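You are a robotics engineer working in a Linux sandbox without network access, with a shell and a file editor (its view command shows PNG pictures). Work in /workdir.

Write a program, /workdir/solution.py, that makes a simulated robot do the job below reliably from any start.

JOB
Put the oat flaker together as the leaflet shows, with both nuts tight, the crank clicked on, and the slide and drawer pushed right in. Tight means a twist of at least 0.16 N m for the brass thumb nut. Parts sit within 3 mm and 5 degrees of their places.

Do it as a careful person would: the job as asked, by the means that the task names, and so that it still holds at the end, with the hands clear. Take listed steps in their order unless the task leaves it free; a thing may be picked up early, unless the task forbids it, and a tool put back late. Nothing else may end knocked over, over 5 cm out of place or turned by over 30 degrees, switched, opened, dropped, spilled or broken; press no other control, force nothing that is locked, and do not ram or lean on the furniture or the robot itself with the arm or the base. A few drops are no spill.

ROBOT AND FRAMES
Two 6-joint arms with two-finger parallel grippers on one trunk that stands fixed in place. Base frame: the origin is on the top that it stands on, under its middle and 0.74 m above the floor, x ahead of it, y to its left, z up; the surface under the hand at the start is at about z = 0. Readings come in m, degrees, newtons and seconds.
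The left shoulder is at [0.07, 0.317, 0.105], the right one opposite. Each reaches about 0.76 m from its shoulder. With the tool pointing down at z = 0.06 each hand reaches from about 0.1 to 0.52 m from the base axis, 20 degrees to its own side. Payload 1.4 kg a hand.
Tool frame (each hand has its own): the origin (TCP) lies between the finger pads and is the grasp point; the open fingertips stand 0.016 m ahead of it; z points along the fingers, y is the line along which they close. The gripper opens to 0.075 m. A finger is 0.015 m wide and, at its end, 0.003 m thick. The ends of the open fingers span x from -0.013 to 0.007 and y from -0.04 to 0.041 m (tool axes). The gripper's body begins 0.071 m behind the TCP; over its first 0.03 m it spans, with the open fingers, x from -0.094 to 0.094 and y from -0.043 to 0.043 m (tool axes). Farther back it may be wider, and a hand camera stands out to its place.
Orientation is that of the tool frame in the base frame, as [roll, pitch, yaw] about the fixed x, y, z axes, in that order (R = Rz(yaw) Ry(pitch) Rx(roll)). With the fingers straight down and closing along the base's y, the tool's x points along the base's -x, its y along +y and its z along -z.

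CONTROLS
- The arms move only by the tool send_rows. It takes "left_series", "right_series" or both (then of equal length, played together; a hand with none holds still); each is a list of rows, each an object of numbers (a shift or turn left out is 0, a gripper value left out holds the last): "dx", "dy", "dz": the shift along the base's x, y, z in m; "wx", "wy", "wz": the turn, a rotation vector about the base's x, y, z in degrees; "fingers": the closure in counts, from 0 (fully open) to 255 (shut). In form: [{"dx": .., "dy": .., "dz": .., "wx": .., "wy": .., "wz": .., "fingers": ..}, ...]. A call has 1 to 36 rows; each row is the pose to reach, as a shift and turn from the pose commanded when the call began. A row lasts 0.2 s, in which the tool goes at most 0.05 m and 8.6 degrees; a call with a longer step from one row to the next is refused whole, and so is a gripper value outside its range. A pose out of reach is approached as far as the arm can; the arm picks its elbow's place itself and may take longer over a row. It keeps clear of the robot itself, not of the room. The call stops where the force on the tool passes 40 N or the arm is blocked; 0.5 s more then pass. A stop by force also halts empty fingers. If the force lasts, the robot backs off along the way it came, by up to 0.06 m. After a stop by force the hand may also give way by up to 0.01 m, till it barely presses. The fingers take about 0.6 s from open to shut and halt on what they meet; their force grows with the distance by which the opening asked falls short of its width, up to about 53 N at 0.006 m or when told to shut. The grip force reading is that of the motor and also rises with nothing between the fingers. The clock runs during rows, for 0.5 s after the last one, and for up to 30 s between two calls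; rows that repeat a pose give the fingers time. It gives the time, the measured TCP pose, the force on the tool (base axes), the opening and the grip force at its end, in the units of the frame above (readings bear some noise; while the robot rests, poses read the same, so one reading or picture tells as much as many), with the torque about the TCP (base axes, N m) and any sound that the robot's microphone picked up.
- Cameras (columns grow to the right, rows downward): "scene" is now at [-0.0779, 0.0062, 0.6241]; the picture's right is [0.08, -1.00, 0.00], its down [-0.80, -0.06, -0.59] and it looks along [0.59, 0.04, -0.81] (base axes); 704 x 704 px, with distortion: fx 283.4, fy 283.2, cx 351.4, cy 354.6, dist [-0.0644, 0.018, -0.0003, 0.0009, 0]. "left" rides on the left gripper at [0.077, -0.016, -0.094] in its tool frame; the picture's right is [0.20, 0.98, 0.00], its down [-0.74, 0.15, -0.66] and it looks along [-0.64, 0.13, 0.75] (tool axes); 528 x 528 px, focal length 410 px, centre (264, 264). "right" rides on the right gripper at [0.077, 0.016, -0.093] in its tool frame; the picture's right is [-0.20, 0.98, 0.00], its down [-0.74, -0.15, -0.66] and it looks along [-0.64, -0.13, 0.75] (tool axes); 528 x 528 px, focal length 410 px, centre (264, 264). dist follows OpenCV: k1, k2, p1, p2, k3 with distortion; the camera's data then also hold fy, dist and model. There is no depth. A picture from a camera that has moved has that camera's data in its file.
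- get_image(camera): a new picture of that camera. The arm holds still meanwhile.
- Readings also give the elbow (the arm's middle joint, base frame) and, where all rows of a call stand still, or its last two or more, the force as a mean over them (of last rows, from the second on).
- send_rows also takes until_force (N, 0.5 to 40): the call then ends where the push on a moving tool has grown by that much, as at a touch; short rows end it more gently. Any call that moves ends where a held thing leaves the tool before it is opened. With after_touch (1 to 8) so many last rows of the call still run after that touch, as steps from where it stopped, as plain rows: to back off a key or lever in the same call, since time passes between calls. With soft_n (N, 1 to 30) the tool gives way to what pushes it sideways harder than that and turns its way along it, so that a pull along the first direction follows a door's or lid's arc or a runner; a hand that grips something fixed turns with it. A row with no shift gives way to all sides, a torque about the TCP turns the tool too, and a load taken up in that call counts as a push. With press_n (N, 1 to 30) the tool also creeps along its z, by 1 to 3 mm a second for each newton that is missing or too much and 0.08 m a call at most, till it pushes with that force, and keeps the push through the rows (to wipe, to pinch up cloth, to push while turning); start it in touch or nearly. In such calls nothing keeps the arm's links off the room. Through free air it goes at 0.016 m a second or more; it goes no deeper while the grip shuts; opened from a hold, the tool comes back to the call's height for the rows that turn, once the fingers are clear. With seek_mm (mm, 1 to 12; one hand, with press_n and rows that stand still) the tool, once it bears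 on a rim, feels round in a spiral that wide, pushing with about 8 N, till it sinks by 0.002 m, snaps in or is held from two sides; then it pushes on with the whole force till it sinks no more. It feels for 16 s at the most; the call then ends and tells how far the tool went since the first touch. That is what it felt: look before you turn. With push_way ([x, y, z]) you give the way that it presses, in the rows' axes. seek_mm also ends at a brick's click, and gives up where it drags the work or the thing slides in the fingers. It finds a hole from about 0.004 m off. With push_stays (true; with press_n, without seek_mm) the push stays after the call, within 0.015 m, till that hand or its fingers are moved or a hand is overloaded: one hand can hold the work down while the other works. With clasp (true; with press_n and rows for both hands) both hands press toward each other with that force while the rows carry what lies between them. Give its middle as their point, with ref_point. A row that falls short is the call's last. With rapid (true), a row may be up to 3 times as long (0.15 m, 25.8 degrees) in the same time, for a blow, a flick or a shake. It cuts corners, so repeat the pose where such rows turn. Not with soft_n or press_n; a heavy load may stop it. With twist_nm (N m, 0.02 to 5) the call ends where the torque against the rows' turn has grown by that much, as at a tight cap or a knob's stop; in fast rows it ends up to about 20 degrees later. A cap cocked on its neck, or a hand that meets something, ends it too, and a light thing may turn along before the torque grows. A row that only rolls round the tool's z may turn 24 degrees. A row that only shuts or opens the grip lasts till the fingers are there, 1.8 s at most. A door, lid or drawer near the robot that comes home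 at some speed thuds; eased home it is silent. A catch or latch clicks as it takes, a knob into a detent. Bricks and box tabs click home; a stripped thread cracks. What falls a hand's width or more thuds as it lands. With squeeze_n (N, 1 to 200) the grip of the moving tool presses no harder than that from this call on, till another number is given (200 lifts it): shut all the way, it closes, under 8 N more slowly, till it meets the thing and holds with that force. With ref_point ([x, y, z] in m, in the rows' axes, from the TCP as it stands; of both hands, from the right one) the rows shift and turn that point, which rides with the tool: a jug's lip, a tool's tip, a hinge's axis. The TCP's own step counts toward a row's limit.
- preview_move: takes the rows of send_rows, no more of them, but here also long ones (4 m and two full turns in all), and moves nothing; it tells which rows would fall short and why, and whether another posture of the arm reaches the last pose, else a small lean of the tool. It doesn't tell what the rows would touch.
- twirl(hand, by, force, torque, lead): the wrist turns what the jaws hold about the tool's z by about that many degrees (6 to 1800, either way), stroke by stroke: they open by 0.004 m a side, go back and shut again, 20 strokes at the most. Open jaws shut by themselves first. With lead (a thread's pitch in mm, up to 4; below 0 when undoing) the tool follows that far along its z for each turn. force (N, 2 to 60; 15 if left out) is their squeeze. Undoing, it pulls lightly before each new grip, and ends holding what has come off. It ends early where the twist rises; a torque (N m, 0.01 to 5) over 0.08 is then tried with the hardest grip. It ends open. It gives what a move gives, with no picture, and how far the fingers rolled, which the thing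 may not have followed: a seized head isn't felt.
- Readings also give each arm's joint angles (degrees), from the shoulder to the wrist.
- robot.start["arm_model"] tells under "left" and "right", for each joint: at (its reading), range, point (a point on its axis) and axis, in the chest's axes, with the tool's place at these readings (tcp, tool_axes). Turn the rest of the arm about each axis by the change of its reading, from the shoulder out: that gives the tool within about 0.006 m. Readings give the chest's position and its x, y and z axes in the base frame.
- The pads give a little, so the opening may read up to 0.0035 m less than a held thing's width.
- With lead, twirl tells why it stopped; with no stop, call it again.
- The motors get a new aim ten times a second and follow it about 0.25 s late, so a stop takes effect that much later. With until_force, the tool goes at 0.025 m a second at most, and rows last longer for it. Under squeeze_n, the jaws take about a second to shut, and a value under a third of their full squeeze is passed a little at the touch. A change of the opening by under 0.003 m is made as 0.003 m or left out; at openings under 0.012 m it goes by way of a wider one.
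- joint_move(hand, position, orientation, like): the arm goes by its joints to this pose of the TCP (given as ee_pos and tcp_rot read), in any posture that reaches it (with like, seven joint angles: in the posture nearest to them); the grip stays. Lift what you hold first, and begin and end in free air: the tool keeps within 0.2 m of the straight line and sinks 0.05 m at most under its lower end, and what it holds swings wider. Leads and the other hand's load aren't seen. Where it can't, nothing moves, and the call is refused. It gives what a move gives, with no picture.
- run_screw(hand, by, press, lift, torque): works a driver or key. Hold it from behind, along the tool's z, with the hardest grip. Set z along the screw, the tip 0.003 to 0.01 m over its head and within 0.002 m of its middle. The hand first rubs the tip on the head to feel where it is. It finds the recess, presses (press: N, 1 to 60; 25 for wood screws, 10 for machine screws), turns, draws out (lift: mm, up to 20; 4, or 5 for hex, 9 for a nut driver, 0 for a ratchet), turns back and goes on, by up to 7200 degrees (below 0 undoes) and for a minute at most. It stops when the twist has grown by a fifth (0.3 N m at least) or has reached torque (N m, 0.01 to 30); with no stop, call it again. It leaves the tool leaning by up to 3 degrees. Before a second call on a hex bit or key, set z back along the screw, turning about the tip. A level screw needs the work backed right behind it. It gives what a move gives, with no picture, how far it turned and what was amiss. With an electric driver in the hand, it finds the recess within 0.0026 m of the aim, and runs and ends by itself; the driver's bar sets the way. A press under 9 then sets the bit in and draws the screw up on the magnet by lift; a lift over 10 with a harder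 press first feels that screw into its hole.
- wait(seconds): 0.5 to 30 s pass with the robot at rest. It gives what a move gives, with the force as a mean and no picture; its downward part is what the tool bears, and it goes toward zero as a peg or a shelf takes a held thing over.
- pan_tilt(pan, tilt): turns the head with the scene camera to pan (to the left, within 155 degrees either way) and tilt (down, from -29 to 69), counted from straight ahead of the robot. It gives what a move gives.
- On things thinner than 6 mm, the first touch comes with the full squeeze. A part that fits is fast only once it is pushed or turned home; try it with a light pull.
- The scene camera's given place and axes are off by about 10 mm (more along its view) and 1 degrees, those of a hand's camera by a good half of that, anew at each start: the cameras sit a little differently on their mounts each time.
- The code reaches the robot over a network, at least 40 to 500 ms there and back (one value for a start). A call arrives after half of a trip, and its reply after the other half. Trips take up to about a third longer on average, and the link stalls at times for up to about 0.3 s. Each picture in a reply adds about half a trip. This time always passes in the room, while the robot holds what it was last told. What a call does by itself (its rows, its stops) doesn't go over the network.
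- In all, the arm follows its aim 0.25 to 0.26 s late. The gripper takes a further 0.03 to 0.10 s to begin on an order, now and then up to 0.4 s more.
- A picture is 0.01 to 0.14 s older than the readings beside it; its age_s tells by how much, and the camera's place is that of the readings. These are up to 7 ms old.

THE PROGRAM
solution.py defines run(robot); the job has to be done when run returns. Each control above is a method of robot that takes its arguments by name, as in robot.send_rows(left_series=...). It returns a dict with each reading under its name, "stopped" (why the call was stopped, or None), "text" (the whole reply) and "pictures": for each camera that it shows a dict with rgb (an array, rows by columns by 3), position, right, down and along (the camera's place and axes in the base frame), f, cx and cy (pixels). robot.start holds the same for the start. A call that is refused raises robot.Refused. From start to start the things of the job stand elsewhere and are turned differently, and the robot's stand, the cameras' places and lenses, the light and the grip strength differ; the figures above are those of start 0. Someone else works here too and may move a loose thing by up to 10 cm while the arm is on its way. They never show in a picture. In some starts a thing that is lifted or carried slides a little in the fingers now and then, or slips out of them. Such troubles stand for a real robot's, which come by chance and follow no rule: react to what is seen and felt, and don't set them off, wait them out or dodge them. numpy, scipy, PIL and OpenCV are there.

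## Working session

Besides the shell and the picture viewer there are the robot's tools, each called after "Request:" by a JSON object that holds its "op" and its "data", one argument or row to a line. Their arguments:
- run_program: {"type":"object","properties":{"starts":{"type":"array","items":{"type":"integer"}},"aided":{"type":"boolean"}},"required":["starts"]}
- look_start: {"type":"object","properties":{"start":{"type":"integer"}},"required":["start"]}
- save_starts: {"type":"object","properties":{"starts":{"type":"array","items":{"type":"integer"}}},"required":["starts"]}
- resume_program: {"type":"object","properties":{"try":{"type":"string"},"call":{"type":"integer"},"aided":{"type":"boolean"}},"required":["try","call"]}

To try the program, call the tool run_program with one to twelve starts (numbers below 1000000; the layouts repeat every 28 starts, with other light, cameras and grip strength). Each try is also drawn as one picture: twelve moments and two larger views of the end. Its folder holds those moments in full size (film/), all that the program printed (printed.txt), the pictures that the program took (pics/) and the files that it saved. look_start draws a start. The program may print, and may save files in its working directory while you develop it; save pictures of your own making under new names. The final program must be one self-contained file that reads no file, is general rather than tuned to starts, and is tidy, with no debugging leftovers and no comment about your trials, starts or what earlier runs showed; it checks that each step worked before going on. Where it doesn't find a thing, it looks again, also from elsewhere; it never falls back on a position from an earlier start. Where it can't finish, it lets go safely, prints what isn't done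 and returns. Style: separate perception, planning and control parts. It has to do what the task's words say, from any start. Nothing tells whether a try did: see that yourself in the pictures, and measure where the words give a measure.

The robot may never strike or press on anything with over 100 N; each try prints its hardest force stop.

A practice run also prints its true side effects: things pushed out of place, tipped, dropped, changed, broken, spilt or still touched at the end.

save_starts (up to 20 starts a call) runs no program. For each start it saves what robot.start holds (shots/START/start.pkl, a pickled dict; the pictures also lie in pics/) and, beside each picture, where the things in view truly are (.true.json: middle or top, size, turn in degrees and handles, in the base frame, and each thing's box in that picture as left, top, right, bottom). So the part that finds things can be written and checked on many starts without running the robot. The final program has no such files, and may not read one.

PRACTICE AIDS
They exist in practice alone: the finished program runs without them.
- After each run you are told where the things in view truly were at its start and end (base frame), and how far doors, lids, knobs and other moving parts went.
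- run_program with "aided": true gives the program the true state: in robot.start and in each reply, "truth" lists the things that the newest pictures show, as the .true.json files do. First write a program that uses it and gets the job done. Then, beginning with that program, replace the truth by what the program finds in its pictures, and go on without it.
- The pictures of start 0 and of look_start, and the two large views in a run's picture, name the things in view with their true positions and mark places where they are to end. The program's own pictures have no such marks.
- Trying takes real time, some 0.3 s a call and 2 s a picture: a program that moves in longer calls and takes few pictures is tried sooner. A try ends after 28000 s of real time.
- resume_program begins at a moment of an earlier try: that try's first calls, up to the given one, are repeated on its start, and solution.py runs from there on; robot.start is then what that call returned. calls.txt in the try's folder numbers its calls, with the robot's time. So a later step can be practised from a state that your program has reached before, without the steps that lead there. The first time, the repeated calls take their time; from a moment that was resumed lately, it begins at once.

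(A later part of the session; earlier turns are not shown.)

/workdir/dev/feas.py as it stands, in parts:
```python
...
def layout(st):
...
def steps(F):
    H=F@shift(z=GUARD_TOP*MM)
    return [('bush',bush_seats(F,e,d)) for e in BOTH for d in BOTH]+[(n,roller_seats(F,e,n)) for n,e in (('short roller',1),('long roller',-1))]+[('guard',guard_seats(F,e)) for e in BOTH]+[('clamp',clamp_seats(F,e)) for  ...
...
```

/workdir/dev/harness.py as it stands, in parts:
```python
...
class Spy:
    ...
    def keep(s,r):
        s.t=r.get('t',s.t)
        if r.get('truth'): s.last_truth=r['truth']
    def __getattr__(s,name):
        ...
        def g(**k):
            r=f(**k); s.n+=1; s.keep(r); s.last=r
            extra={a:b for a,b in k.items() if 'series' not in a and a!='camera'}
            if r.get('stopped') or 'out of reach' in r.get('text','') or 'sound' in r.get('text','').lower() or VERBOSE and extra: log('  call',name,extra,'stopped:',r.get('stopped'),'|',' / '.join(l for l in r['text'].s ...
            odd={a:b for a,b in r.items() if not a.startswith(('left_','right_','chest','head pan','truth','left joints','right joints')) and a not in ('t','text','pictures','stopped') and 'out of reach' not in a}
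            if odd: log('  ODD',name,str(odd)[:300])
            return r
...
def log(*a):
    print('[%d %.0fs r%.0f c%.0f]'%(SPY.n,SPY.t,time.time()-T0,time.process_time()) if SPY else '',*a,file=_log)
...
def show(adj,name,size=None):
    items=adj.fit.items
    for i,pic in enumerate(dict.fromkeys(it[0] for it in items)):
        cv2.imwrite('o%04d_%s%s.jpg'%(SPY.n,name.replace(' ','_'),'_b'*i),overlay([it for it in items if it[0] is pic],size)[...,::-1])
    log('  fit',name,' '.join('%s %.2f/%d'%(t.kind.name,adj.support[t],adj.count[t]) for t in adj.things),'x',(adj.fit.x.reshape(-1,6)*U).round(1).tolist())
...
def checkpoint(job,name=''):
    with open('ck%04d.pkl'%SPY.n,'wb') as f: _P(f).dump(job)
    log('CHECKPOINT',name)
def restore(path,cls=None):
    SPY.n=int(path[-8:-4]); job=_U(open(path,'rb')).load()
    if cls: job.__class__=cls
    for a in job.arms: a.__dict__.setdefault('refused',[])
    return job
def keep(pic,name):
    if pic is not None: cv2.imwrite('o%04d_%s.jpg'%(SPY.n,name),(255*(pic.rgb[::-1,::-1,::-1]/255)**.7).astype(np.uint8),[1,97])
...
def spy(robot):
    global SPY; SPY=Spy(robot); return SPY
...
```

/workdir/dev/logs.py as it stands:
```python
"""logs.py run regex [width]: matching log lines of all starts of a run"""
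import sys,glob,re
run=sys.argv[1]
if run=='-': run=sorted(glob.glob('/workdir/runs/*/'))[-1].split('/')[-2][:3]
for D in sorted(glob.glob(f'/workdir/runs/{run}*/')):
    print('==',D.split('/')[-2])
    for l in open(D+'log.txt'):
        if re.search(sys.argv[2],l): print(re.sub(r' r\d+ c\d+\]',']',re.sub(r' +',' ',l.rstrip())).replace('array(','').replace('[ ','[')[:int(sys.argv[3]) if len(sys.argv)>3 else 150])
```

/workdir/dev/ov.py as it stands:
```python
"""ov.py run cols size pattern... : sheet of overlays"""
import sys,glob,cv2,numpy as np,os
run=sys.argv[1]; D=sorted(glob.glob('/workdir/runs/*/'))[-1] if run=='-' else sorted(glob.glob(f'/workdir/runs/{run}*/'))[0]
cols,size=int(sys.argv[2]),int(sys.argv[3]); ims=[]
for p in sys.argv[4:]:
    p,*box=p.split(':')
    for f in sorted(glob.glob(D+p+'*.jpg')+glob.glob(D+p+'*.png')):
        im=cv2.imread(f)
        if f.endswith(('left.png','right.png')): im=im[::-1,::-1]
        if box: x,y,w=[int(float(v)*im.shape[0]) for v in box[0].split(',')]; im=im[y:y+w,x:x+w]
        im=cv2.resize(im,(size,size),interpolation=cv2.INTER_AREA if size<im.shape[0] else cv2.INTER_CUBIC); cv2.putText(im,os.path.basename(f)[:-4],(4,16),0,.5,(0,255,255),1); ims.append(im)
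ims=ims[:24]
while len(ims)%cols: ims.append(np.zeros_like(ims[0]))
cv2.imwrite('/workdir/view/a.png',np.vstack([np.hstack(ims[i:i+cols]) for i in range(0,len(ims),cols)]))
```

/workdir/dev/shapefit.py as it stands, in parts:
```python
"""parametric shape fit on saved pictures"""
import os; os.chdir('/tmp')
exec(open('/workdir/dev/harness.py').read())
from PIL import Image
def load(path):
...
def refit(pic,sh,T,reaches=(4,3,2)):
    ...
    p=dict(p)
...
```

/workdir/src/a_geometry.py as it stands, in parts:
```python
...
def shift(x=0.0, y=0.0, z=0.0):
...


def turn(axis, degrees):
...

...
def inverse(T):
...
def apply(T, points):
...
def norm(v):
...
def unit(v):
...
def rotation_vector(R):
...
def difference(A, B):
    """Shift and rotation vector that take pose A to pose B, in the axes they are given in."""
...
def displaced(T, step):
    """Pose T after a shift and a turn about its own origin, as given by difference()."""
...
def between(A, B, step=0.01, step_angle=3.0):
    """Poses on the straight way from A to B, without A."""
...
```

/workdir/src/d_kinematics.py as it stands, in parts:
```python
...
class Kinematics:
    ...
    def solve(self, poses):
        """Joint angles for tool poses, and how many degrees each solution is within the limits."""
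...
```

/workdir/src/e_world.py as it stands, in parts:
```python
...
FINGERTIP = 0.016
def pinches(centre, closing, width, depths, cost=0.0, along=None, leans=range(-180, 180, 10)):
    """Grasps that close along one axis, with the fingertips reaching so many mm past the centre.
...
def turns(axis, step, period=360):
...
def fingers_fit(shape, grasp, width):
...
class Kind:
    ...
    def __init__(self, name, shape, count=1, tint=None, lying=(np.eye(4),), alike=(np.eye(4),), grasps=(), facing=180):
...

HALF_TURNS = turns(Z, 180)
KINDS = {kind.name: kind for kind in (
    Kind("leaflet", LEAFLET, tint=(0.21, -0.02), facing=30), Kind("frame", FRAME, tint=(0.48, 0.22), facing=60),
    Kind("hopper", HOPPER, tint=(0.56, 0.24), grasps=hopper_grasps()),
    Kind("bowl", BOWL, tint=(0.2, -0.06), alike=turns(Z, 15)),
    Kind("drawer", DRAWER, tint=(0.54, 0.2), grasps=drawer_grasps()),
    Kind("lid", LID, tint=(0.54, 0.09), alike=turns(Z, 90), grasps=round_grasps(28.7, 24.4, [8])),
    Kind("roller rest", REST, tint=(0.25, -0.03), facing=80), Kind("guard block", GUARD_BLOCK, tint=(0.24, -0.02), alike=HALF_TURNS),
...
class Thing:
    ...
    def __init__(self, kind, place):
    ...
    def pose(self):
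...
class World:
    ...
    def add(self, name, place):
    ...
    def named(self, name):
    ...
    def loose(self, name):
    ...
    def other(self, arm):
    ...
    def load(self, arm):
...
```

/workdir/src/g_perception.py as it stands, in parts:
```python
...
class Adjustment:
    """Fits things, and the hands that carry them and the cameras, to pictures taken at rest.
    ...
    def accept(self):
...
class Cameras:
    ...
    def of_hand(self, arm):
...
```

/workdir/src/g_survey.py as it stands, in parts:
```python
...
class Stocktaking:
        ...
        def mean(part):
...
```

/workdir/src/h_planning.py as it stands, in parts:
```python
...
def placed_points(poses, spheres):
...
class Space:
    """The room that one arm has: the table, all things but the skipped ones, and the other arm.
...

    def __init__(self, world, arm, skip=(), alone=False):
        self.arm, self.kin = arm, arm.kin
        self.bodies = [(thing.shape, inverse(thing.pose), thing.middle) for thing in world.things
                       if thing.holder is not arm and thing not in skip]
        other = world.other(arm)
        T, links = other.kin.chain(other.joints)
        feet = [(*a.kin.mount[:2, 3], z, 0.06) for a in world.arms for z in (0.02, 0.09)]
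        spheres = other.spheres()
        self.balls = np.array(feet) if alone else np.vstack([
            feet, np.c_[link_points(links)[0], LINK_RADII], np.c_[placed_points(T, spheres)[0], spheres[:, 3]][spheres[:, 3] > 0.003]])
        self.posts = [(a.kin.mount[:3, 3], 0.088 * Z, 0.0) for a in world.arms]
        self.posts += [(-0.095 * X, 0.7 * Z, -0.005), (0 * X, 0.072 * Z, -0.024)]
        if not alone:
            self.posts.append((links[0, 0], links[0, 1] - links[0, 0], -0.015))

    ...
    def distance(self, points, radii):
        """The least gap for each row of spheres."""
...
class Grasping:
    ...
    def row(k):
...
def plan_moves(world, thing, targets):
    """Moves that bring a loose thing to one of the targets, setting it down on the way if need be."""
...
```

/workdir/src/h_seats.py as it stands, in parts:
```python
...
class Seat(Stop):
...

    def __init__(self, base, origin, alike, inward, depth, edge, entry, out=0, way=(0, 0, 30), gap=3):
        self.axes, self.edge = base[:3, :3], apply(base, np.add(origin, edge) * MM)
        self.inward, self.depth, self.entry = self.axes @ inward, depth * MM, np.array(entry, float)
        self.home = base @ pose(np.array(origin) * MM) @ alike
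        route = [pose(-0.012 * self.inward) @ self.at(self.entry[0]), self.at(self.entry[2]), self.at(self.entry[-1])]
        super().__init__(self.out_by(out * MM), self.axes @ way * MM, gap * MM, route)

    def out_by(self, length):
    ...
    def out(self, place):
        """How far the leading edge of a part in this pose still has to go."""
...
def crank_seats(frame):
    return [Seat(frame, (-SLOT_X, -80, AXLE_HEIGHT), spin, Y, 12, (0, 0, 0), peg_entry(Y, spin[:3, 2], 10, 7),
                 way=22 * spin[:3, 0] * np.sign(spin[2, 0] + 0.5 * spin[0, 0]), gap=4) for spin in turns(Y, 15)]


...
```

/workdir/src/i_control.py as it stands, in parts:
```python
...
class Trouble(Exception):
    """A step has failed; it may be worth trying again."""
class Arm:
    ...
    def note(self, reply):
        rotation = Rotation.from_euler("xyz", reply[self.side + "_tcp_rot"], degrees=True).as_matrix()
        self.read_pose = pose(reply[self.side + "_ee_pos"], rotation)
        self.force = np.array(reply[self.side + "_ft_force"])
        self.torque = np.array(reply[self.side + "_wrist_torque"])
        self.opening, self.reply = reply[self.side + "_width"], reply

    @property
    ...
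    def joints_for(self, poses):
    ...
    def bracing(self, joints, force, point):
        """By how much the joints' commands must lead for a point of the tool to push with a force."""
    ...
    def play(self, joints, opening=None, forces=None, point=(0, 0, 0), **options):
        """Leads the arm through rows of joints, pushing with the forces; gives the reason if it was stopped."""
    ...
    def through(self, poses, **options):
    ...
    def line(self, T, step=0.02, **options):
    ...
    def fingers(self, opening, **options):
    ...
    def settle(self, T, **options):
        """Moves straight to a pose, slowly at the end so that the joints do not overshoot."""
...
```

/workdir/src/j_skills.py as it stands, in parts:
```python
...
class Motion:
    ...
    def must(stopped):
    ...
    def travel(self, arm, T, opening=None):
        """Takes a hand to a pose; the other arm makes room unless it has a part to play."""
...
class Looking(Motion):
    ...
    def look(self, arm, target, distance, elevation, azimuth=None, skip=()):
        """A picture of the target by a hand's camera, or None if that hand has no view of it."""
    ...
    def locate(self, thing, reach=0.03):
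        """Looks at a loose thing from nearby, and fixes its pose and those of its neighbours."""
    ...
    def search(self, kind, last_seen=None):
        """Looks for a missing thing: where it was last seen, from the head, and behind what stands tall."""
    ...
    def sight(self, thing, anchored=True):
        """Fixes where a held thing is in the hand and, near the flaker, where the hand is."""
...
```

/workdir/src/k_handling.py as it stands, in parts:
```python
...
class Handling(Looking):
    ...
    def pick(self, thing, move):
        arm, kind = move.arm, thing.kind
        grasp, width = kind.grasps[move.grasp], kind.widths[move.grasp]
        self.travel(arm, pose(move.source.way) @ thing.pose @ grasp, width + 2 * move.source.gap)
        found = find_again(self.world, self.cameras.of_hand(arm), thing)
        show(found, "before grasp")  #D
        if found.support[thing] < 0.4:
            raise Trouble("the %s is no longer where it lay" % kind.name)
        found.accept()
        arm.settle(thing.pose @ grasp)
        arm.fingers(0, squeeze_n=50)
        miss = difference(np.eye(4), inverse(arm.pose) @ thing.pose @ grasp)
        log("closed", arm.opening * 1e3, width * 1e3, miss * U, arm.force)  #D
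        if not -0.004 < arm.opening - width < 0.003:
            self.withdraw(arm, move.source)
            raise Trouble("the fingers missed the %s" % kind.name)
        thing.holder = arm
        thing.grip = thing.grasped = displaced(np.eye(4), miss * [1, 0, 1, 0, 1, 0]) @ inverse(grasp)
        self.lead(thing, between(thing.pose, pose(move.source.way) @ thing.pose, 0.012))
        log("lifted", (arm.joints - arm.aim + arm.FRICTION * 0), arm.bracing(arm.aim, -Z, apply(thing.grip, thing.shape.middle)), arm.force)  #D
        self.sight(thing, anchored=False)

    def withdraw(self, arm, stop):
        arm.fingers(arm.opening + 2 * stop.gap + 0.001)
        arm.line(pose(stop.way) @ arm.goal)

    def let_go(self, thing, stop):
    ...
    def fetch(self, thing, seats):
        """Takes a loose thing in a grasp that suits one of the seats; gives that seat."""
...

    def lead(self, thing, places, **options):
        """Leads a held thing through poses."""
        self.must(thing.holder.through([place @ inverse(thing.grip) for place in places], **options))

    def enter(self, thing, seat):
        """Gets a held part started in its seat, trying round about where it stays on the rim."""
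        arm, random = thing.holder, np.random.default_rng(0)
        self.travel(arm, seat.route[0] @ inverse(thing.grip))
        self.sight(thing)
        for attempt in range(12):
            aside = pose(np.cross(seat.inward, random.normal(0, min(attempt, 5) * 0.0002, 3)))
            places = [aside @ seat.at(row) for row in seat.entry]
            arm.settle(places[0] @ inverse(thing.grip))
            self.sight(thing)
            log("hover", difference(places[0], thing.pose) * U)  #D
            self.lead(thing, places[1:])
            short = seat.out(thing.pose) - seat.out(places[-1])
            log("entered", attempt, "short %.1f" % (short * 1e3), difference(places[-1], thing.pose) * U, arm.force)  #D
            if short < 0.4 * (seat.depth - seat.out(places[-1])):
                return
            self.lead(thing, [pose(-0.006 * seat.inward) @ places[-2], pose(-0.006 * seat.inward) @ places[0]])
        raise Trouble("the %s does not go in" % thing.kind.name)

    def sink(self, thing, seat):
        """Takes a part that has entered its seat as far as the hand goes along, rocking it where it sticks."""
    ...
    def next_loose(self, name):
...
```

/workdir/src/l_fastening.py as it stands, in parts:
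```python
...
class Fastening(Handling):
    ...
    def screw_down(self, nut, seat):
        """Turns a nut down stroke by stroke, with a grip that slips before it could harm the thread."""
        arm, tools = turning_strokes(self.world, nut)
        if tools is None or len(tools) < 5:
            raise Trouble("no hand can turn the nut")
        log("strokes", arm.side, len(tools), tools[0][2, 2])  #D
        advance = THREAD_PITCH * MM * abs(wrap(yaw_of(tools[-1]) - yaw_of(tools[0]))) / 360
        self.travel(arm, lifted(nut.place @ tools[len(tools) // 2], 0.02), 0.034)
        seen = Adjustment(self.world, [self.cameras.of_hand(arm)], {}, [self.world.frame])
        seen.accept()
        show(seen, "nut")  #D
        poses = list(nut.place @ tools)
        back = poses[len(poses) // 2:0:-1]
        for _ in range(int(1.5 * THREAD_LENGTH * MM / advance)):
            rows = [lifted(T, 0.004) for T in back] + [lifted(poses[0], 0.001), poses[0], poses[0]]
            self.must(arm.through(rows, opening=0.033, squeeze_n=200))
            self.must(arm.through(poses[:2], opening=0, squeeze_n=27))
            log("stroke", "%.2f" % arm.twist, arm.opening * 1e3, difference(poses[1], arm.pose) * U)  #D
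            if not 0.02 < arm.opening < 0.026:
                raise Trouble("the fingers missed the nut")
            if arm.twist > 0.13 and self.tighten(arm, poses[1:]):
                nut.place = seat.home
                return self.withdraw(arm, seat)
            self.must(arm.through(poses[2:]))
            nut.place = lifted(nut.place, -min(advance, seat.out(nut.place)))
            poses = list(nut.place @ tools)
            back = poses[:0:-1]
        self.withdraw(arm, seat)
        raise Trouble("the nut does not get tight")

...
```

Request:
{"op": "resume_program", "data": {
  "try": "027_start16",
  "call": 487
}}

```text
start 16: the program ran to its end; ended at 1089 s after 24 calls; force stops 0; side effects: flaker crank is still touched; picture: runs/028_start16/film.png
truly, at the start (base frame, m): bronze bush middle [0.162, 0.149, 0.011], turned 32.0 degrees; bronze bush middle [0.254, 0.206, 0.011], turned -108.0 degrees; bronze bush middle [0.468, 0.038, 0.011], turned 79.0 degrees; bronze bush middle [0.457, 0.405, 0.011], turned -159.0 degrees; long roller middle [0.434, 0.17, 0.024], turned -169.0 degrees; short roller middle [0.494, 0.188, 0.024], turned 11.0 degrees; clear guard middle [0.354, 0.324, 0.035], turned -90.0 degrees; bearing clamp middle [0.259, 0.35, 0.012], turned 135.0 degrees; clear guard middle [0.402, 0.324, 0.035], turned -90.0 degrees; oat hopper middle [0.461, -0.175, 0.056], turned -173.0 degrees; feed slide middle [0.321, -0.31, 0.009], turned 51.0 degrees; hopper lid middle [0.563, -0.343, 0.02], turned -79.0 degrees; flake drawer middle [0.283, -0.439, 0.029], turned -98.0 degrees; brass thumb nut middle [0.191, -0.179, 0.008], turned 128.0 degrees; brass thumb nut middle [0.164, -0.232, 0.008], turned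 -99.0 degrees; flaker crank middle [0.307, -0.202, 0.01], turned 3.0 degrees
truly, at the end (base frame, m): bronze bush middle [0.365, -0.051, 0.119], turned -90.0 degrees; bronze bush middle [0.365, 0.051, 0.119], turned -90.0 degrees; bronze bush middle [0.334, -0.051, 0.119], turned -90.0 degrees; bronze bush middle [0.335, 0.051, 0.119], turned 90.0 degrees; long roller middle [0.335, -0.005, 0.118], turned -180.0 degrees; short roller middle [0.365, 0.0, 0.118], turned 0.0 degrees; clear guard middle [0.388, 0.0, 0.108], turned 90.0 degrees; bearing clamp middle [0.349, 0.051, 0.136], turned 90.0 degrees; clear guard middle [0.312, 0.0, 0.108], turned 90.0 degrees; bearing clamp middle [0.349, -0.051, 0.136], turned -91.0 degrees; oat hopper middle [0.461, -0.175, 0.056], turned -173.0 degrees; feed slide middle [0.321, -0.31, 0.009], turned 51.0 degrees; hopper lid middle [0.563, -0.343, 0.02], turned -79.0 degrees; flake drawer middle [0.283, -0.439, 0.029], turned -98.0 degrees; brass thumb nut middle [0.35, 0.051, 0.156], turned 149.0 degrees; brass thumb nut middle [0.35, -0.051, 0.156], turned 18.0 degrees
```

```bash
cd /workdir; python dev/logs.py - . 260; python dev/ov.py - 3 480 o
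```

```text
== 028_start16
[489 1063s] ODD get_image {'taken': ''}
[489 1063s] fit sight crank 0.67/101 frame 0.84/118 x [[1.5, 0.0, 0.3, -0.1, 0.2, 0.1], [0.2, -0.1, 0.1, 0.0, -0.0, -0.1]]
[491 1065s] ODD get_image {'taken': ''}
[491 1065s] fit sight crank 0.66/101 frame 0.83/118 x [[0.6, -0.2, -0.1, 0.0, 0.0, 0.0], [0.1, -0.1, 0.2, 0.0, 0.0, -0.0]]
[491 1065s] hover [-2.49 -1.73 -1.13 -0.17 0.39 0.02]
[492 1066s] in 12 [-1.76 -13.6 -1.38 -0.16 0.32 -0.04] [-2.3 -1.4 -1.8]
[493 1067s] in 9 [-1.53 -11.54 -0.52 -0.27 0.31 -0.06] [-2.4 -2.1 -1.4]
[494 1068s] in 6 [-1.39 -11.4 -1.68 -0.85 0.3 -0.12] [-1.7 -2.7 -2.1]
[495 1069s] in 3 [-1.48 -11.1 -1.72 -1.53 0.37 -0.11] [0.6 -1.9 0.5]
[496 1070s] in 1 [-1.55 -10.74 -1.74 -2.02 0.35 -0.14] [-1.2 -4.3 -1.1]
[497 1071s] in -1 [-1.62 -10.56 -1.75 -2.41 0.34 -0.14] [-1.4 -4.5 -1.7]
[498 1072s] in -3 [-1.57 -10.46 -1.72 -2.8 0.62 -0.15] [-2. -5.6 -3. ]
[499 1072s] ODD get_image {'taken': ''}
[499 1072s] fit sight crank 0.67/101 frame 0.79/115 x [[1.1, -1.5, 0.1, -0.2, -0.1, -0.0], [0.1, -0.1, 0.1, 0.0, 0.0, -0.0]]
[500 1074s] push 3 None [-1.15 -10.76 -1.68 -2.89 0.47 -0.09] [1.5 -4.9 1.8]
[501 1076s] push 6 None [-1.04 -9.6 -1.44 -2.71 0.47 -0.14] [2.5 -7.3 2. ]
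[502 1077s] push 9 None [-0.8 -8.74 -1.34 -2.52 0.38 -0.18] [-0.2 -11.8 -0.2]
[503 1078s] push 12 None [-0.8 -8.12 -1.54 -2.32 0.29 -0.13] [0.6 -13.5 0.4]
[504 1080s] push 15 None [-0.46 -7.26 -1.14 -2.13 0.19 -0.18] [-2.4 -18.5 -1.8]
[505 1081s] push 20 None [-0.31 -5.76 -1.12 -1.85 0.1 -0.3 ] [0.4 -21.3 0.7]
[506 1083s] call send_rows {} stopped: stopped in row 3 (right hand): the arm was blocked; the commanded pose is now the measured one | stops so far: 1 / stopped in row 3 (right hand): the arm was blocked; the commanded pose is now the measured one
[506 1083s] ODD send_rows {'stops so far': 1, 'stopped in row 3 (right hand)': 'the arm was blocked; the commanded pose is now the measured one'}
[506 1083s] push 25 stopped in row 3 (right hand): the arm was blocked; the commanded pose is now the measured one [-6.34 -20.11 -2.09 -5.87 0.89 0.89] [0.8 0.2 -0.7]
[507 1086s] call send_rows {} stopped: stopped in row 8 (right hand): the arm was blocked; the commanded pose is now the measured one | stops so far: 2 / stopped in row 8 (right hand): the arm was blocked; the commanded pose is now the measured one
[507 1086s] ODD send_rows {'stops so far': 2, 'stopped in row 8 (right hand)': 'the arm was blocked; the commanded pose is now the measured one'}
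[507 1086s] push 30 stopped in row 8 (right hand): the arm was blocked; the commanded pose is now the measured one [-11.89 -23.07 -1.95 -6.21 1.79 -0.06] [0.2 -0.3 -0.7]
[508 1087s] ODD send_rows {'stops so far': 2}
[509 1087s] ODD get_image {'taken': ''}
[509 1087s] fit sight crank 0.64/101 frame 0.81/116 x [[0.0, -2.8, 0.1, -0.5, -0.1, -0.1], [0.1, -0.1, 0.1, 0.0, 0.0, -0.1]]
[509 1087s] [-5.51 -11.63 -1.64 -1.75 1.6 -1.48]
[509 1087s] CHECKPOINT crank pushed
[510 1089s] ODD send_rows {'stops so far': 2}
[510 1089s] pull 2 None [-5.21 -12.23 -2.57 -2. 1.6 -1.5 ] [-1.1 -4.5 1. ]
[511 1089s] ODD get_image {'taken': ''}
[511 1089s] fit sight crank 0.64/101 frame 0.78/140 x [[0.7, -2.1, -0.2, -0.4, 0.1, -0.0], [0.1, -0.1, 0.1, 0.0, 0.0, -0.1]]
```

```bash
cd /workdir; sed -i "s/and a not in ('t','text','pictures','stopped')/and a not in ('t','text','pictures','stopped','taken','stops so far') and not a.startswith('stopped in')/" dev/harness.py
cat > dev/exp1.py <<'E'
exec(open('/workdir/dev/harness.py').read())
def run(robot):
    robot=spy(robot); s=restore('/workdir/runs/027_start16/ck0506.pkl',Fastening); w=s.world; F=w.frame.place
    try:
        a=s.right; th=w.load(a); seat=min(crank_seats(F),key=lambda q:norm(q.home[:3,2]-[-0.97,-0.01,-0.26]))
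        q=a.joints_for([seat.out_by(-0.002)@inverse(th.grip)])[0]
        for f in (2,4,6,8,11,15,19):
            r=a.play([q]*3,forces=f*seat.inward,point=th.grip[:3,3])
            log('push',f,r,difference(seat.home,th.pose)*U,a.force)
        a.play([q]*2); s.sight(th); log(difference(seat.home,th.pose)*U); checkpoint(s,'crank pushed')
        for f in (2,4,6):
            r=a.play([q]*3,forces=-f*seat.inward,point=th.grip[:3,3])
            log('pull',f,r,difference(seat.home,th.pose)*U,a.force)
            if seat.out(th.pose)>0.005: break
        s.sight(th)
    except Exception: log(traceback.format_exc())
E
```

```text
(no output)
```

Request:
{"op": "resume_program", "data": {
  "try": "027_start16",
  "call": 506
}}

```text
start 16: the program ran to its end; ended at 1106 s after 13 calls; force stops 0; side effects: flaker crank is still touched; picture: runs/029_start16/film.png
truly, at the start (base frame, m): bronze bush middle [0.162, 0.149, 0.011], turned 32.0 degrees; bronze bush middle [0.254, 0.206, 0.011], turned -108.0 degrees; bronze bush middle [0.468, 0.038, 0.011], turned 79.0 degrees; bronze bush middle [0.457, 0.405, 0.011], turned -159.0 degrees; long roller middle [0.434, 0.17, 0.024], turned -169.0 degrees; short roller middle [0.494, 0.188, 0.024], turned 11.0 degrees; clear guard middle [0.354, 0.324, 0.035], turned -90.0 degrees; bearing clamp middle [0.259, 0.35, 0.012], turned 135.0 degrees; clear guard middle [0.402, 0.324, 0.035], turned -90.0 degrees; oat hopper middle [0.461, -0.175, 0.056], turned -173.0 degrees; feed slide middle [0.321, -0.31, 0.009], turned 51.0 degrees; hopper lid middle [0.563, -0.343, 0.02], turned -79.0 degrees; flake drawer middle [0.283, -0.439, 0.029], turned -98.0 degrees; brass thumb nut middle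 [0.191, -0.179, 0.008], turned 128.0 degrees; brass thumb nut middle [0.164, -0.232, 0.008], turned -99.0 degrees; flaker crank middle [0.307, -0.202, 0.01], turned 3.0 degrees
truly, at the end (base frame, m): bronze bush middle [0.365, -0.051, 0.119], turned -90.0 degrees; bronze bush middle [0.365, 0.051, 0.119], turned -90.0 degrees; bronze bush middle [0.334, -0.051, 0.119], turned -90.0 degrees; bronze bush middle [0.335, 0.051, 0.119], turned 90.0 degrees; long roller middle [0.334, -0.007, 0.118], turned 180.0 degrees; short roller middle [0.365, 0.0, 0.118], turned 0.0 degrees; clear guard middle [0.388, 0.0, 0.108], turned 90.0 degrees; bearing clamp middle [0.349, 0.051, 0.136], turned 90.0 degrees; clear guard middle [0.312, 0.0, 0.108], turned 90.0 degrees; bearing clamp middle [0.349, -0.051, 0.136], turned -91.0 degrees; oat hopper middle [0.461, -0.175, 0.056], turned -173.0 degrees; feed slide middle [0.321, -0.31, 0.009], turned 51.0 degrees; hopper lid middle [0.563, -0.343, 0.02], turned -79.0 degrees; flake drawer middle [0.283, -0.439, 0.029], turned -98.0 degrees; brass thumb nut middle [0.35, 0.051, 0.156], turned 149.0 degrees; brass thumb nut middle [0.35, -0.051, 0.156], turned 18.0 degrees
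```

```bash
cd /workdir; python dev/logs.py - . 260; python dev/ov.py - 3 480 o
```

```text
== 029_start16
[507 1090s] push 2 None [0.26 2.45 0.13 0.31 -0.19 -0.2 ] [-0.9 -3.4 -1.7]
[508 1091s] push 4 None [0.35 3.06 0.25 0.4 -0.19 -0.17] [-0.6 -6.3 -1.4]
[509 1093s] push 6 None [0.53 3.66 0.19 0.4 -0.09 -0.17] [-1.2 -8.1 -2.2]
[510 1094s] push 8 None [0.73 4.37 0.01 0.49 -0.08 -0.15] [-0.8 -10.7 -0.8]
[511 1095s] push 11 None [0.96 5.12 0.61 0.68 -0.18 -0.19] [0.1 -11.6 -0.6]
[512 1097s] push 15 None [1.3 6.47 0.8 0.87 -0.28 -0.23] [-0.4 -15.3 -1.4]
[513 1098s] ODD send_rows {'heard': 'snap'}
[513 1098s] push 19 None [1.71 8.56 0.97 1.34 -0.37 -0.2 ] [0. -18.8 0.7]
[515 1100s] fit sight crank 0.68/101 frame 0.78/136 x [[0.7, -0.1, -0.4, 0.1, 0.1, -0.0], [0.0, -0.1, 0.2, -0.0, 0.0, -0.0]]
[515 1100s] [1.26 2.43 0.43 -0.2 0.45 -0.19]
[515 1100s] CHECKPOINT crank pushed
[516 1102s] pull 2 None [1.83 0.72 0.11 -0.38 0.5 -0.45] [0.3 0.3 -0.5]
[517 1104s] pull 4 None [1.3 -0.95 -0.01 -0.67 0.59 -0.43] [1.2 2. 1.3]
[518 1105s] pull 6 None [0.45 -3. 0.02 -0.95 0.78 -0.41] [2.5 5.8 1.8]
[519 1105s] fit sight crank 0.65/101 frame 0.72/168 x [[0.7, 3.5, 0.1, 0.6, -0.1, 0.2], [0.0, -0.1, 0.1, -0.0, 0.0, 0.0]]
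```

```bash
cd /workdir
cat > dev/weights.py <<'E'
"""weights.py runs...: regress the weight of each kind from the 'lifted'/'sag' log lines"""
import sys,glob,re,numpy as np,collections
D=collections.defaultdict(list)
for r in sys.argv[1:]:
  for f in glob.glob(f'/workdir/runs/{r}*/log.txt'):
    name=None
    for l in open(f):
        m=re.search(r'\] moves ([a-z ]+) \[',l)
        if m: name=m[1]
        if '] lifted ' in l or '] sag ' in l:
            v=[np.array(x.split(),float) for x in re.findall(r'\[([-\d. ]+)\]',l)]; D[name].append((v[0],v[1]))
for n,rows in D.items():
    e,b=(np.array(x) for x in zip(*rows)); w=(e*b).sum()/(b*b).sum(); print(n,len(rows),'w %.2f'%w,'resid',(e-w*b).mean(0).round(2),(e-w*b).std(0).round(2))
E
python dev/weights.py 018 019 02
```

```text
bush 19 w 0.86 resid [-0.01  0.11  0.13 -0.07 -0.04  0.02] [0.11 0.24 0.29 0.25 0.15 0.1 ]
short roller 3 w 2.43 resid [-0.01 -0.21  0.37 -0.27 -0.11 -0.03] [0.03 0.54 0.56 0.25 0.22 0.14]
long roller 1 w 3.00 resid [-0.02  0.21  0.17  0.1  -0.39  0.19] [0. 0. 0. 0. 0. 0.]
guard 2 w 1.30 resid [ 0.08  0.04  0.   -0.06 -0.07  0.08] [0.04 0.09 0.22 0.25 0.02 0.02]
clamp 2 w 0.64 resid [-0.06 -0.02  0.12 -0.02 -0.18 -0.23] [0.12 0.05 0.05 0.05 0.07 0.12]
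nut 3 w 0.68 resid [-0.12 -0.04  0.44 -0.2  -0.04 -0.08] [0.18 0.2  0.46 0.39 0.18 0.08]
crank 1 w 0.60 resid [-0.01  0.28  0.04  0.27  0.02 -0.06] [0. 0. 0. 0. 0. 0.]
```

```bash
cd /workdir; python - <<'E'
p='src/e_world.py'; s=open(p).read()
s=s.replace('''HALF_TURNS = turns(Z, 180)
''','''HALF_TURNS = turns(Z, 180)
HANDLE_GRASPS = np.array([row[0] for spin in turns(Y, 15, 180) for row in
                          pinches((0, -56, -75), spin[:3, 0], 19.2, [6], along=Y, leans=range(-90, 91, 15))
                          if fingers_fit(CRANK, row[0], 0.026)])
WEIGHTS = {"bush": 0.4, "short roller": 2.8, "long roller": 2.9, "guard": 0.2, "clamp": 0.5, "nut": 0.5, "crank": 0.8,
           "hopper": 1.5, "slide": 0.6, "drawer": 0.8, "lid": 0.6}
''')
open(p,'w').write(s)

p='src/h_planning.py'; s=open(p).read()
s+='''

def keeps_clear(world, thing, places, gap=0.006):
    """Tells for each of some poses of a part whether it stays clear there of all that is loose."""
    space = Space(world, None, [other for other in world.things if other is thing or other.fitted or other is world.frame])
    return space.distance(placed_points(np.array(places), thing.shape.spheres), thing.shape.spheres[:, 3]) > gap


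def hanging_ways(world, crank):
    """The ways round its axle, as rows of poses, that are free for the crank to come to hang; the shorter first."""
    angle = rotation_vector(inverse(crank) @ world.frame.place)[1]
    ways = [[crank @ turn(Y, a) for a in np.linspace(0, whole, int(abs(whole) / 7.5) + 2)]
            for whole in (angle, angle - 360 * np.sign(angle))]
    return [way for way in ways if keeps_clear(world, world.named("crank")[0], way).all()]


def cranking_stroke(world, crank, places):
    """The arm and the grasp of the handle that take the crank farthest through some poses, and how far."""
    best = (-np.inf, None, None, 0)
    for arm in world.arms:
        space, spheres = Space(world, arm, [crank], alone=True), arm.spheres(0.032)
        able, least = np.arange(len(HANDLE_GRASPS)), np.full(len(HANDLE_GRASPS), 0.02)
        for count, place in enumerate(places, 1):
            for back in (0, 0.025):
                joints, slack = arm.kin.solve(place @ HANDLE_GRASPS[able] @ shift(z=-back))
                able, joints = able[slack > 4], joints[slack > 4]
                if len(able):
                    least[able] = np.minimum(least[able], space.room(joints, spheres))
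                able = able[least[able] > 0.004]
            if len(able) == 0:
                break
            grasp = able[np.argmax(least[able])]
            best = max(best, (count + 100 * least[grasp], arm, HANDLE_GRASPS[grasp], count), key=lambda row: row[0])
    return best[1:]


PUSH_POINT = np.array([0.001, 0, FINGERTIP])


def pushing_poses(world, thing, point, stroke, most=60):
    """Arms with their tool poses from which shut fingertips can push a point of a thing by the stroke; the best first."""
    along = unit(stroke)
    rotations = np.array([turn(Z, yaw) @ turn(Y, -pitch) @ FINGERS_DOWN @ turn(Z, roll) for yaw in range(-180, 180, 15)
                          for pitch in range(10, 91, 10) for roll in range(-180, 180, 30)])
    slant = np.degrees(np.arccos(np.clip(rotations[:, :3, 2] @ along, -1, 1)))
    tools, slant = pose(point) @ rotations[slant <= most] @ pose(-PUSH_POINT), slant[slant <= most]
    found = []
    for arm in world.arms:
        spheres, able, cost = arm.spheres(0), np.arange(len(tools)), slant.copy()
        around, pushed = Space(world, arm, [thing], alone=True), spheres[spheres[:, 2] < 0.005]
        for step in (-0.02 * along, 0 * along, stroke / 2, stroke):
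            joints, slack = arm.kin.solve(pose(step) @ tools[able])
            able, joints = able[slack > 5], joints[slack > 5]
            if len(able):
                room = around.room(joints, spheres)
                own = placed_points(inverse(thing.pose) @ tools[able], pushed)
                own = (thing.shape.distance(own.reshape(-1, 3)).reshape(len(able), -1) - pushed[:, 3]).min(1)
                cost[able] += 800 * np.maximum(0.012 - room, 0) + 0.5 * np.maximum(12 - slack[slack > 5], 0)
                able = able[(room > 0.003) & (own > 0.002)]
        found += [(cost[k], arm, tools[k]) for k in able]
    return [row[1:] for row in sorted(found, key=lambda row: row[0])[:3]]
'''
s=s.replace('''    def __init__(self, world, arm, skip=(), alone=False):
        self.arm, self.kin = arm, arm.kin
''','''    def __init__(self, world, arm, skip=(), alone=False):
        self.arm, self.kin = arm, arm.kin
''')
s=s.replace('''    space = Space(world, None, [other for other in world.things if other is thing or other.fitted or other is world.frame])
    return space.distance(placed_points(np.array(places), thing.shape.spheres), thing.shape.spheres[:, 3]) > gap
''','''    flaker = [other for other in world.things if other is thing or other.fitted or other is world.frame]
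    space, spheres = Space(world, world.arms[0], flaker, alone=True), thing.shape.spheres
    return space.distance(placed_points(np.array(places), spheres), spheres[:, 3]) > gap
''')
open(p,'w').write(s)
E
cat > /tmp/f2.py <<'E'
exec(open('/workdir/dev/feas.py').read().split("if __name__")[0])
for st in range(28):
    s=layout(st); w=s.world; F=w.frame.place; t0=time.time()
    for name,seats in steps(F):
        th=min(w.loose(name),key=lambda t:norm(t.middle-w.frame.middle)) if w.loose(name) else None
        if name=='crank': break
        th=th or w.add(name,seats[0].home); th.place,th.fitted=seats[0].home,True
    if th is None: print(st,'no crank'); continue
    ok=[q for q in seats if keeps_clear(w,th,q.route+[q.home]).all()]
    ms=plan_moves(w,th,ok); seat=ms[-1].target; th.place=seat.home; th.fitted=True
    ways=hanging_ways(w,th.place); out=[]
    if ways:
        way=ways[0]
        while len(way)>1:
            arm,g,n=cranking_stroke(w,th,way); out.append((arm.side[0] if arm else None,n))
            if n<2: break
            way=way[n-1:]
    pp=pushing_poses(w,th,apply(seat.home,[0,-0.0197,0]),seat.inward*0.004,35)
    print(st,F[:2,3].round(2),len(ok),len(ms),seat.home[:3,2].round(1),[len(x) for x in ways],out,[(a.side[0],T[:3,2].round(1).tolist()) for a,T in pp[:1]],'%.0fs'%(time.time()-t0),flush=True)
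E
python /tmp/f2.py
```

```text
0 no crank
1 [0.35 0.07] 24 1 [-1.  -0.  -0.3] [16, 36] [('r', 16)] [('r', [0.3, 1.0, 0.0])] 1s
2 no crank
3 no crank
4 no crank
5 no crank
6 [0.34 0.01] 24 1 [-1.   0.  -0.3] [16, 36] [('r', 16)] [('r', [0.3, 1.0, -0.2])] 1s
7 no crank
8 [ 0.34 -0.  ] 24 1 [-0.9 -0.  -0.5] [18, 34] [('r', 15), ('l', 4)] [('r', [0.2, 0.9, -0.3])] 1s
9 [0.35 0.09] 24 1 [-1.  -0.   0.3] [12, 40] [('r', 12)] [('r', [0.0, 1.0, 0.0])] 1s
10 [ 0.35 -0.  ] 22 1 [-1.   0.  -0.3] [16, 36] [('r', 11), ('r', 6)] [('r', [0.2, 0.9, -0.3])] 1s
11 no crank
12 [ 0.35 -0.1 ] 24 1 [-1.   0.   0.3] [12, 40] [('r', 12)] [('r', [0.0, 0.9, -0.5])] 1s
13 no crank
14 no crank
15 [ 0.34 -0.  ] 24 1 [-0.9 -0.  -0.5] [18, 34] [('r', 16), ('l', 3)] [('r', [0.2, 0.9, -0.3])] 1s
16 [0.36 0.01] 20 1 [-1.  -0.  -0.3] [36] [('r', 13), ('r', 10), ('r', 11), ('l', 5)] [('r', [0.3, 1.0, -0.2])] 1s
17 no crank
18 no crank
19 [0.34 0.  ] 24 1 [-1.   0.  -0.3] [16, 36] [('r', 16)] [('r', [0.3, 1.0, -0.2])] 1s
20 no crank
21 [ 0.35 -0.  ] 24 1 [-1.   0.  -0.3] [16, 36] [('r', 16)] [('r', [0.2, 0.9, -0.3])] 1s
22 [0.35 0.  ] 24 1 [-1.  -0.  -0.3] [16, 36] [('r', 16)] [('r', [0.2, 0.9, -0.3])] 1s
23 [0.34 0.05] 24 1 [-1.   0.  -0.3] [16, 36] [('r', 16)] [('r', [0.3, 1.0, 0.0])] 1s
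24 [0.33 0.11] 24 1 [-0.9 -0.  -0.5] [18, 34] [('r', 18)] [('r', [0.0, 1.0, 0.0])] 1s
25 [0.35 0.05] 24 1 [-1.  -0.  -0.3] [16, 36] [('r', 16)] [('r', [0.3, 1.0, 0.0])] 1s
26 no crank
27 no crank
```

```bash
cd /workdir; python - <<'E'
p='src/k_handling.py'; s=open(p).read()
s=s.replace('''        thing.holder = arm
        thing.grip = thing.grasped = displaced(np.eye(4), miss * [1, 0, 1, 0, 1, 0]) @ inverse(grasp)
''','''        thing.holder = arm
        thing.grip = thing.grasped = displaced(np.eye(4), miss * [1, 0, 1, 0, 1, 0]) @ inverse(grasp)
        arm.weight, arm.centre = WEIGHTS[kind.name], apply(thing.grip, thing.shape.middle)
''')
s=s.replace('''        log("lifted", (arm.joints - arm.aim + arm.FRICTION * 0), arm.bracing(arm.aim, -Z, apply(thing.grip, thing.shape.middle)), arm.force)  #D
''','')
s=s.replace('''    def withdraw(self, arm, stop):
''','''    def withdraw(self, arm, stop):
        arm.weight = 0.0
''')
s=s.replace('''    def lead(self, thing, places, **options):
        """Leads a held thing through poses."""
        self.must(thing.holder.through([place @ inverse(thing.grip) for place in places], **options))
''','''    def lead(self, thing, places, seat=None, pushes=0.0):
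        """Leads a held thing through poses, pushing it into the seat with so many newtons."""
        arm, tools = thing.holder, [place @ inverse(thing.grip) for place in places]
        if seat is None:
            return self.must(arm.through(tools))
        point = apply(thing.grip @ inverse(seat.home), seat.edge)
        return self.must(arm.through(tools, forces=np.outer(pushes, seat.inward), point=point))
''')
s=s.replace('''            self.lead(thing, places[1:])
            short =''','''            log("sag", arm.joints - arm.aim, arm.bracing(arm.aim, -Z, arm.centre))  #D
            self.lead(thing, places[1:] + places[-1:], seat, seat.push * np.clip(np.arange(len(places)) + 3.5 - len(places), 0, 1))
            short =''')
open(p,'w').write(s)

p='src/h_seats.py'; s=open(p).read()
s=s.replace("out=0, way=(0, 0, 30), gap=3):","out=0, way=(0, 0, 30), gap=3, push=0.0):")
s=s.replace("self.home = base @ pose(np.array(origin) * MM) @ alike","self.home, self.push = base @ pose(np.array(origin) * MM) @ alike, push")
s=s.replace("gap=4) for spin in turns(Y, 15)]","gap=4, push=2.0) for spin in turns(Y, 15)]")
open(p,'w').write(s)

p='src/l_fastening.py'; s=open(p).read()
s+='''
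    def click_on(self, crank, seat):
        """Pushes a held crank along its axle, harder and harder; tells whether it snapped on."""
        places = [seat.out_by(-0.001)] * 3
        for force in (4, 10, 14, 17, 19, 21):
            self.lead(crank, places, seat, force)
            log("push", force, difference(seat.home, crank.pose) * U, crank.holder.force)  #D
            snapped = "snap" in crank.holder.heard
            if snapped or seat.out(crank.pose) > 0.003:
                break
        self.lead(crank, places, seat, [force / 2, 0, 0])
        return snapped

    def push(self, thing, point, stroke, forces, most=60):
        """Pushes a point of a thing with shut fingertips: by the stroke, then with each force till something snaps."""
        for arm, tool in pushing_poses(self.world, thing, point, stroke, most):
            try:
                self.travel(arm, pose(-0.02 * unit(stroke)) @ tool, 0.0)
            except Trouble:
                continue
            self.steady(arm)
            arm.settle(tool)
            for force in forces:
                poses = between(arm.goal, pose(stroke) @ tool, 0.004) + [pose(stroke) @ tool] * 2
                stopped = arm.through(poses, forces=force * unit(stroke), point=PUSH_POINT)
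                log("pushed", force, stopped, difference(pose(stroke) @ tool, arm.pose) * U, arm.force)  #D
                heard = arm.heard
                if heard or stopped:
                    break
            arm.through([arm.goal] * 2, forces=np.outer([force / 2 * (not stopped), 0], unit(stroke)), point=PUSH_POINT)
            arm.line(pose(stroke - 0.025 * unit(stroke)) @ tool)
            return heard
        raise Trouble("no hand can push the %s" % thing.kind.name)

    def hang(self, crank):
        """Turns the crank by its handle till it hangs down."""
        way = next(iter(hanging_ways(self.world, crank.place)), [])
        while len(way) > 1:
            arm, grasp, count = cranking_stroke(self.world, crank, way)
            if count < 2:
                raise Trouble("no hand can turn the crank")
            self.travel(arm, way[0] @ grasp @ shift(z=-0.025), 0.032)
            self.steady(arm)
            arm.settle(way[0] @ grasp)
            arm.fingers(0, squeeze_n=15)
            log("handle", arm.side, count, arm.opening * 1e3)  #D
            self.must(arm.through([place @ grasp for place in way[1:count] + way[count - 1:count]]))
            log("turned", difference(arm.goal, arm.pose) * U, arm.force)  #D
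            arm.fingers(0.032)
            arm.line(arm.goal @ shift(z=-0.025))
            way = way[count - 1:]
            crank.place = way[0]
'''
s=s.replace('''        seen = Adjustment(self.world, [self.cameras.of_hand(arm)], {}, [self.world.frame])
        seen.accept()
        show(seen, "nut")  #D
''','''        self.steady(arm)
''')
open(p,'w').write(s)

p='src/j_skills.py'; s=open(p).read()
s+='''
    def steady(self, arm):
        """Fixes where an empty hand is against the frame."""
        seen = Adjustment(self.world, [self.cameras.of_hand(arm)], {}, [self.world.frame])
        seen.accept()
        show(seen, "steady")  #D
'''
open(p,'w').write(s)
p='src/i_control.py'; s=open(p).read()
s=s.replace('''        self.opening, self.reply = reply[self.side + "_width"], reply
''','''        self.opening, self.heard, self.reply = reply[self.side + "_width"], str(reply.get("heard") or ""), reply
''')
open(p,'w').write(s)
E
cat > dev/exp1.py <<'E'
exec(open('/workdir/dev/harness.py').read())
def run(robot):
    robot=spy(robot); s=restore('/workdir/runs/025_start16/ck0478.pkl',Fastening); w=s.world; F=w.frame.place
    for a in s.arms: a.adrift=99
    try:
        th=s.next_loose('crank'); seat=s.fetch(th,[q for q in crank_seats(F) if keeps_clear(w,th,q.route+[q.home]).all()]); a=th.holder
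        s.enter(th,seat); s.sink(th,seat); checkpoint(s,'crank entered')
        s.lead(th,[seat.out_by(-.001)]*3,seat,[4,4,0]); s.let_go(th,seat); th.place=seat.home; th.fitted=True;  keep(s.cameras.of_hand(a),'after')
        log(s.push(th,apply(seat.home,[0,-0.0197,0]),seat.inward*0.002,(8,14,20,26,32,36),35)); checkpoint(s,'crank on')
        s.hang(th); checkpoint(s,'hung')
        keep(s.look(s.right,apply(F,[-.0155,-.092,.09]),0.2,20,80,w.things),'axle')
        h=s.next_loose('hopper'); s.locate(h)
        for az in (0,-40,40,80): keep(s.look(s.right,h.middle*[1,1,0.3],0.16,5,az,[h]),'hopper')
    except Exception: log(traceback.format_exc())
E
```

```text
(no output)
```

Request:
{"op": "resume_program", "data": {
  "try": "025_start16",
  "call": 478
}}

```text
start 16: the program ran to its end; ended at 1179 s after 72 calls; force stops 0; side effects: none; picture: runs/030_start16/film.png
truly, at the start (base frame, m): bronze bush middle [0.162, 0.149, 0.011], turned 32.0 degrees; bronze bush middle [0.254, 0.206, 0.011], turned -108.0 degrees; bronze bush middle [0.468, 0.038, 0.011], turned 79.0 degrees; bronze bush middle [0.457, 0.405, 0.011], turned -159.0 degrees; long roller middle [0.434, 0.17, 0.024], turned -169.0 degrees; short roller middle [0.494, 0.188, 0.024], turned 11.0 degrees; clear guard middle [0.354, 0.324, 0.035], turned -90.0 degrees; bearing clamp middle [0.259, 0.35, 0.012], turned 135.0 degrees; clear guard middle [0.402, 0.324, 0.035], turned -90.0 degrees; oat hopper middle [0.461, -0.175, 0.056], turned -173.0 degrees; feed slide middle [0.321, -0.31, 0.009], turned 51.0 degrees; hopper lid middle [0.563, -0.343, 0.02], turned -79.0 degrees; flake drawer middle [0.283, -0.439, 0.029], turned -98.0 degrees; brass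 thumb nut middle [0.191, -0.179, 0.008], turned 128.0 degrees; brass thumb nut middle [0.164, -0.232, 0.008], turned -99.0 degrees; flaker crank middle [0.307, -0.202, 0.01], turned 3.0 degrees
truly, at the end (base frame, m): bronze bush middle [0.365, -0.051, 0.119], turned -90.0 degrees; bronze bush middle [0.365, 0.051, 0.119], turned -90.0 degrees; bronze bush middle [0.334, -0.051, 0.119], turned -90.0 degrees; bronze bush middle [0.335, 0.051, 0.119], turned 90.0 degrees; long roller middle [0.335, -0.005, 0.118], turned -180.0 degrees; short roller middle [0.365, 0.0, 0.118], turned 0.0 degrees; clear guard middle [0.388, 0.0, 0.108], turned 90.0 degrees; bearing clamp middle [0.349, 0.051, 0.136], turned 90.0 degrees; clear guard middle [0.312, 0.0, 0.108], turned 90.0 degrees; bearing clamp middle [0.349, -0.051, 0.136], turned -91.0 degrees; oat hopper middle [0.461, -0.175, 0.056], turned -173.0 degrees; feed slide middle [0.321, -0.31, 0.009], turned 51.0 degrees; hopper lid middle [0.563, -0.343, 0.02], turned -79.0 degrees; flake drawer middle [0.283, -0.439, 0.029], turned -98.0 degrees; brass thumb nut middle [0.35, 0.051, 0.156], turned 149.0 degrees; brass thumb nut middle [0.35, -0.051, 0.156], turned 18.0 degrees
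```

```bash
cd /workdir; python dev/logs.py - '^(?!.*fit sight)' 200; python dev/ov.py - 4 400 'o*after' 'o*steady' 'o*axle' 'o*hopper'
```

```text
== 030_start16
[481 1049s] fit locate crank crank 0.84/346 x [[0.1, -0.1, 1.4, -0.3, 0.0, -0.0], [-2.9, 3.6, -0.0, 0.0, -0.0, -0.7]]
[481 1049s] moves crank [296.08 -196.88 10. ] [('right', 33, [0.26, 0. , -0.97]), [324.87, -76.03]))]
[483 1054s] fit before grasp crank 0.72/267 x [[-0.1, 0.0, 0.5, 0.1, -0.0, -0.0], [2.7, -1.2, -0.0, -0.0, 0.0, 0.2]]
[485 1059s] closed 5.3 6.0 [-0.74 0.34 -1.11 0.17 0.06 -0.01] [-1.7 0. 1.4]
[491 1065s] hover [-1.12 -1.85 1.11 0.01 -0.03 0.03]
[491 1065s] sag [-0.16 -0.34 0.14 0.24 0.04 -0.21] [0. 0.23 0.2 0.12 -0.12 0.02]
[492 1068s] entered 0 short -5.8 [0.86 5.79 1.46 1.24 -0.33 -0.28] [-1.3 -1.6 -3.4]
[493 1070s] sunk 1.5 short -0.1 [0.68 0.13 1.08 0.07 -0.06 -0.27] [-1.6 -1.3 -1.2]
[494 1071s] CHECKPOINT crank entered
[501 1082s] fit steady frame 0.79/109 x [[0.5, -0.1, -0.1, -0.0, -0.2, -0.1]]
[503 1086s] pushed 8 None [0.19 -1.54 -0.06 0.19 -0.1 -0.14] [-0.1 -11.7 0.5]
[504 1087s] ODD send_rows {'heard': 'snap'}
[504 1087s] pushed 14 None [-0.36 0.24 0.39 0.37 -0.44 0.17] [-1.7 -15.6 0.3]
[506 1090s] snap
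[506 1090s] CHECKPOINT crank on
[508 1094s] fit steady frame 0.82/344 x [[-0.2, -0.5, 0.9, 0.0, -0.0, -0.2]]
[510 1099s] handle right 13 17.5
[511 1102s] turned [0.29 -0.16 4.28 0.66 -0.55 -0.2 ] [-0.2 0. 3.4]
[517 1117s] fit steady frame 0.67/326 x [[0.7, -0.3, -0.1, 0.1, -0.2, 0.1]]
[519 1122s] handle right 10 0.0
[520 1125s] turned [1.44 0.05 -1.06 0.02 0.22 -0.05] [0.4 0.2 1.6]
[524 1133s] fit steady frame 0.79/391 x [[-0.3, -0.5, -0.0, 0.0, 0.0, -0.0]]
[526 1138s] handle right 10 0.0
[527 1141s] turned [-0.46 -1.72 -2.44 -0.16 0.13 -0.19] [-0.2 -1.6 1.8]
[532 1150s] fit steady frame 0.77/398 x [[-0.0, -0.0, -0.1, -0.4, 0.1, 0.1]]
[534 1156s] handle right 6 0.0
[535 1158s] turned [-0.49 -0.27 -0.72 -0.08 0.37 -0.3 ] [0.2 -1.2 1.1]
[537 1160s] CHECKPOINT hung
[541 1164s] fit locate hopper hopper 0.61/1073 x [[0.0, 0.0, -2.8, 0.6, -0.3, -0.0], [-1.2, -0.7, 0.0, -0.0, 0.0, 0.4]]
```

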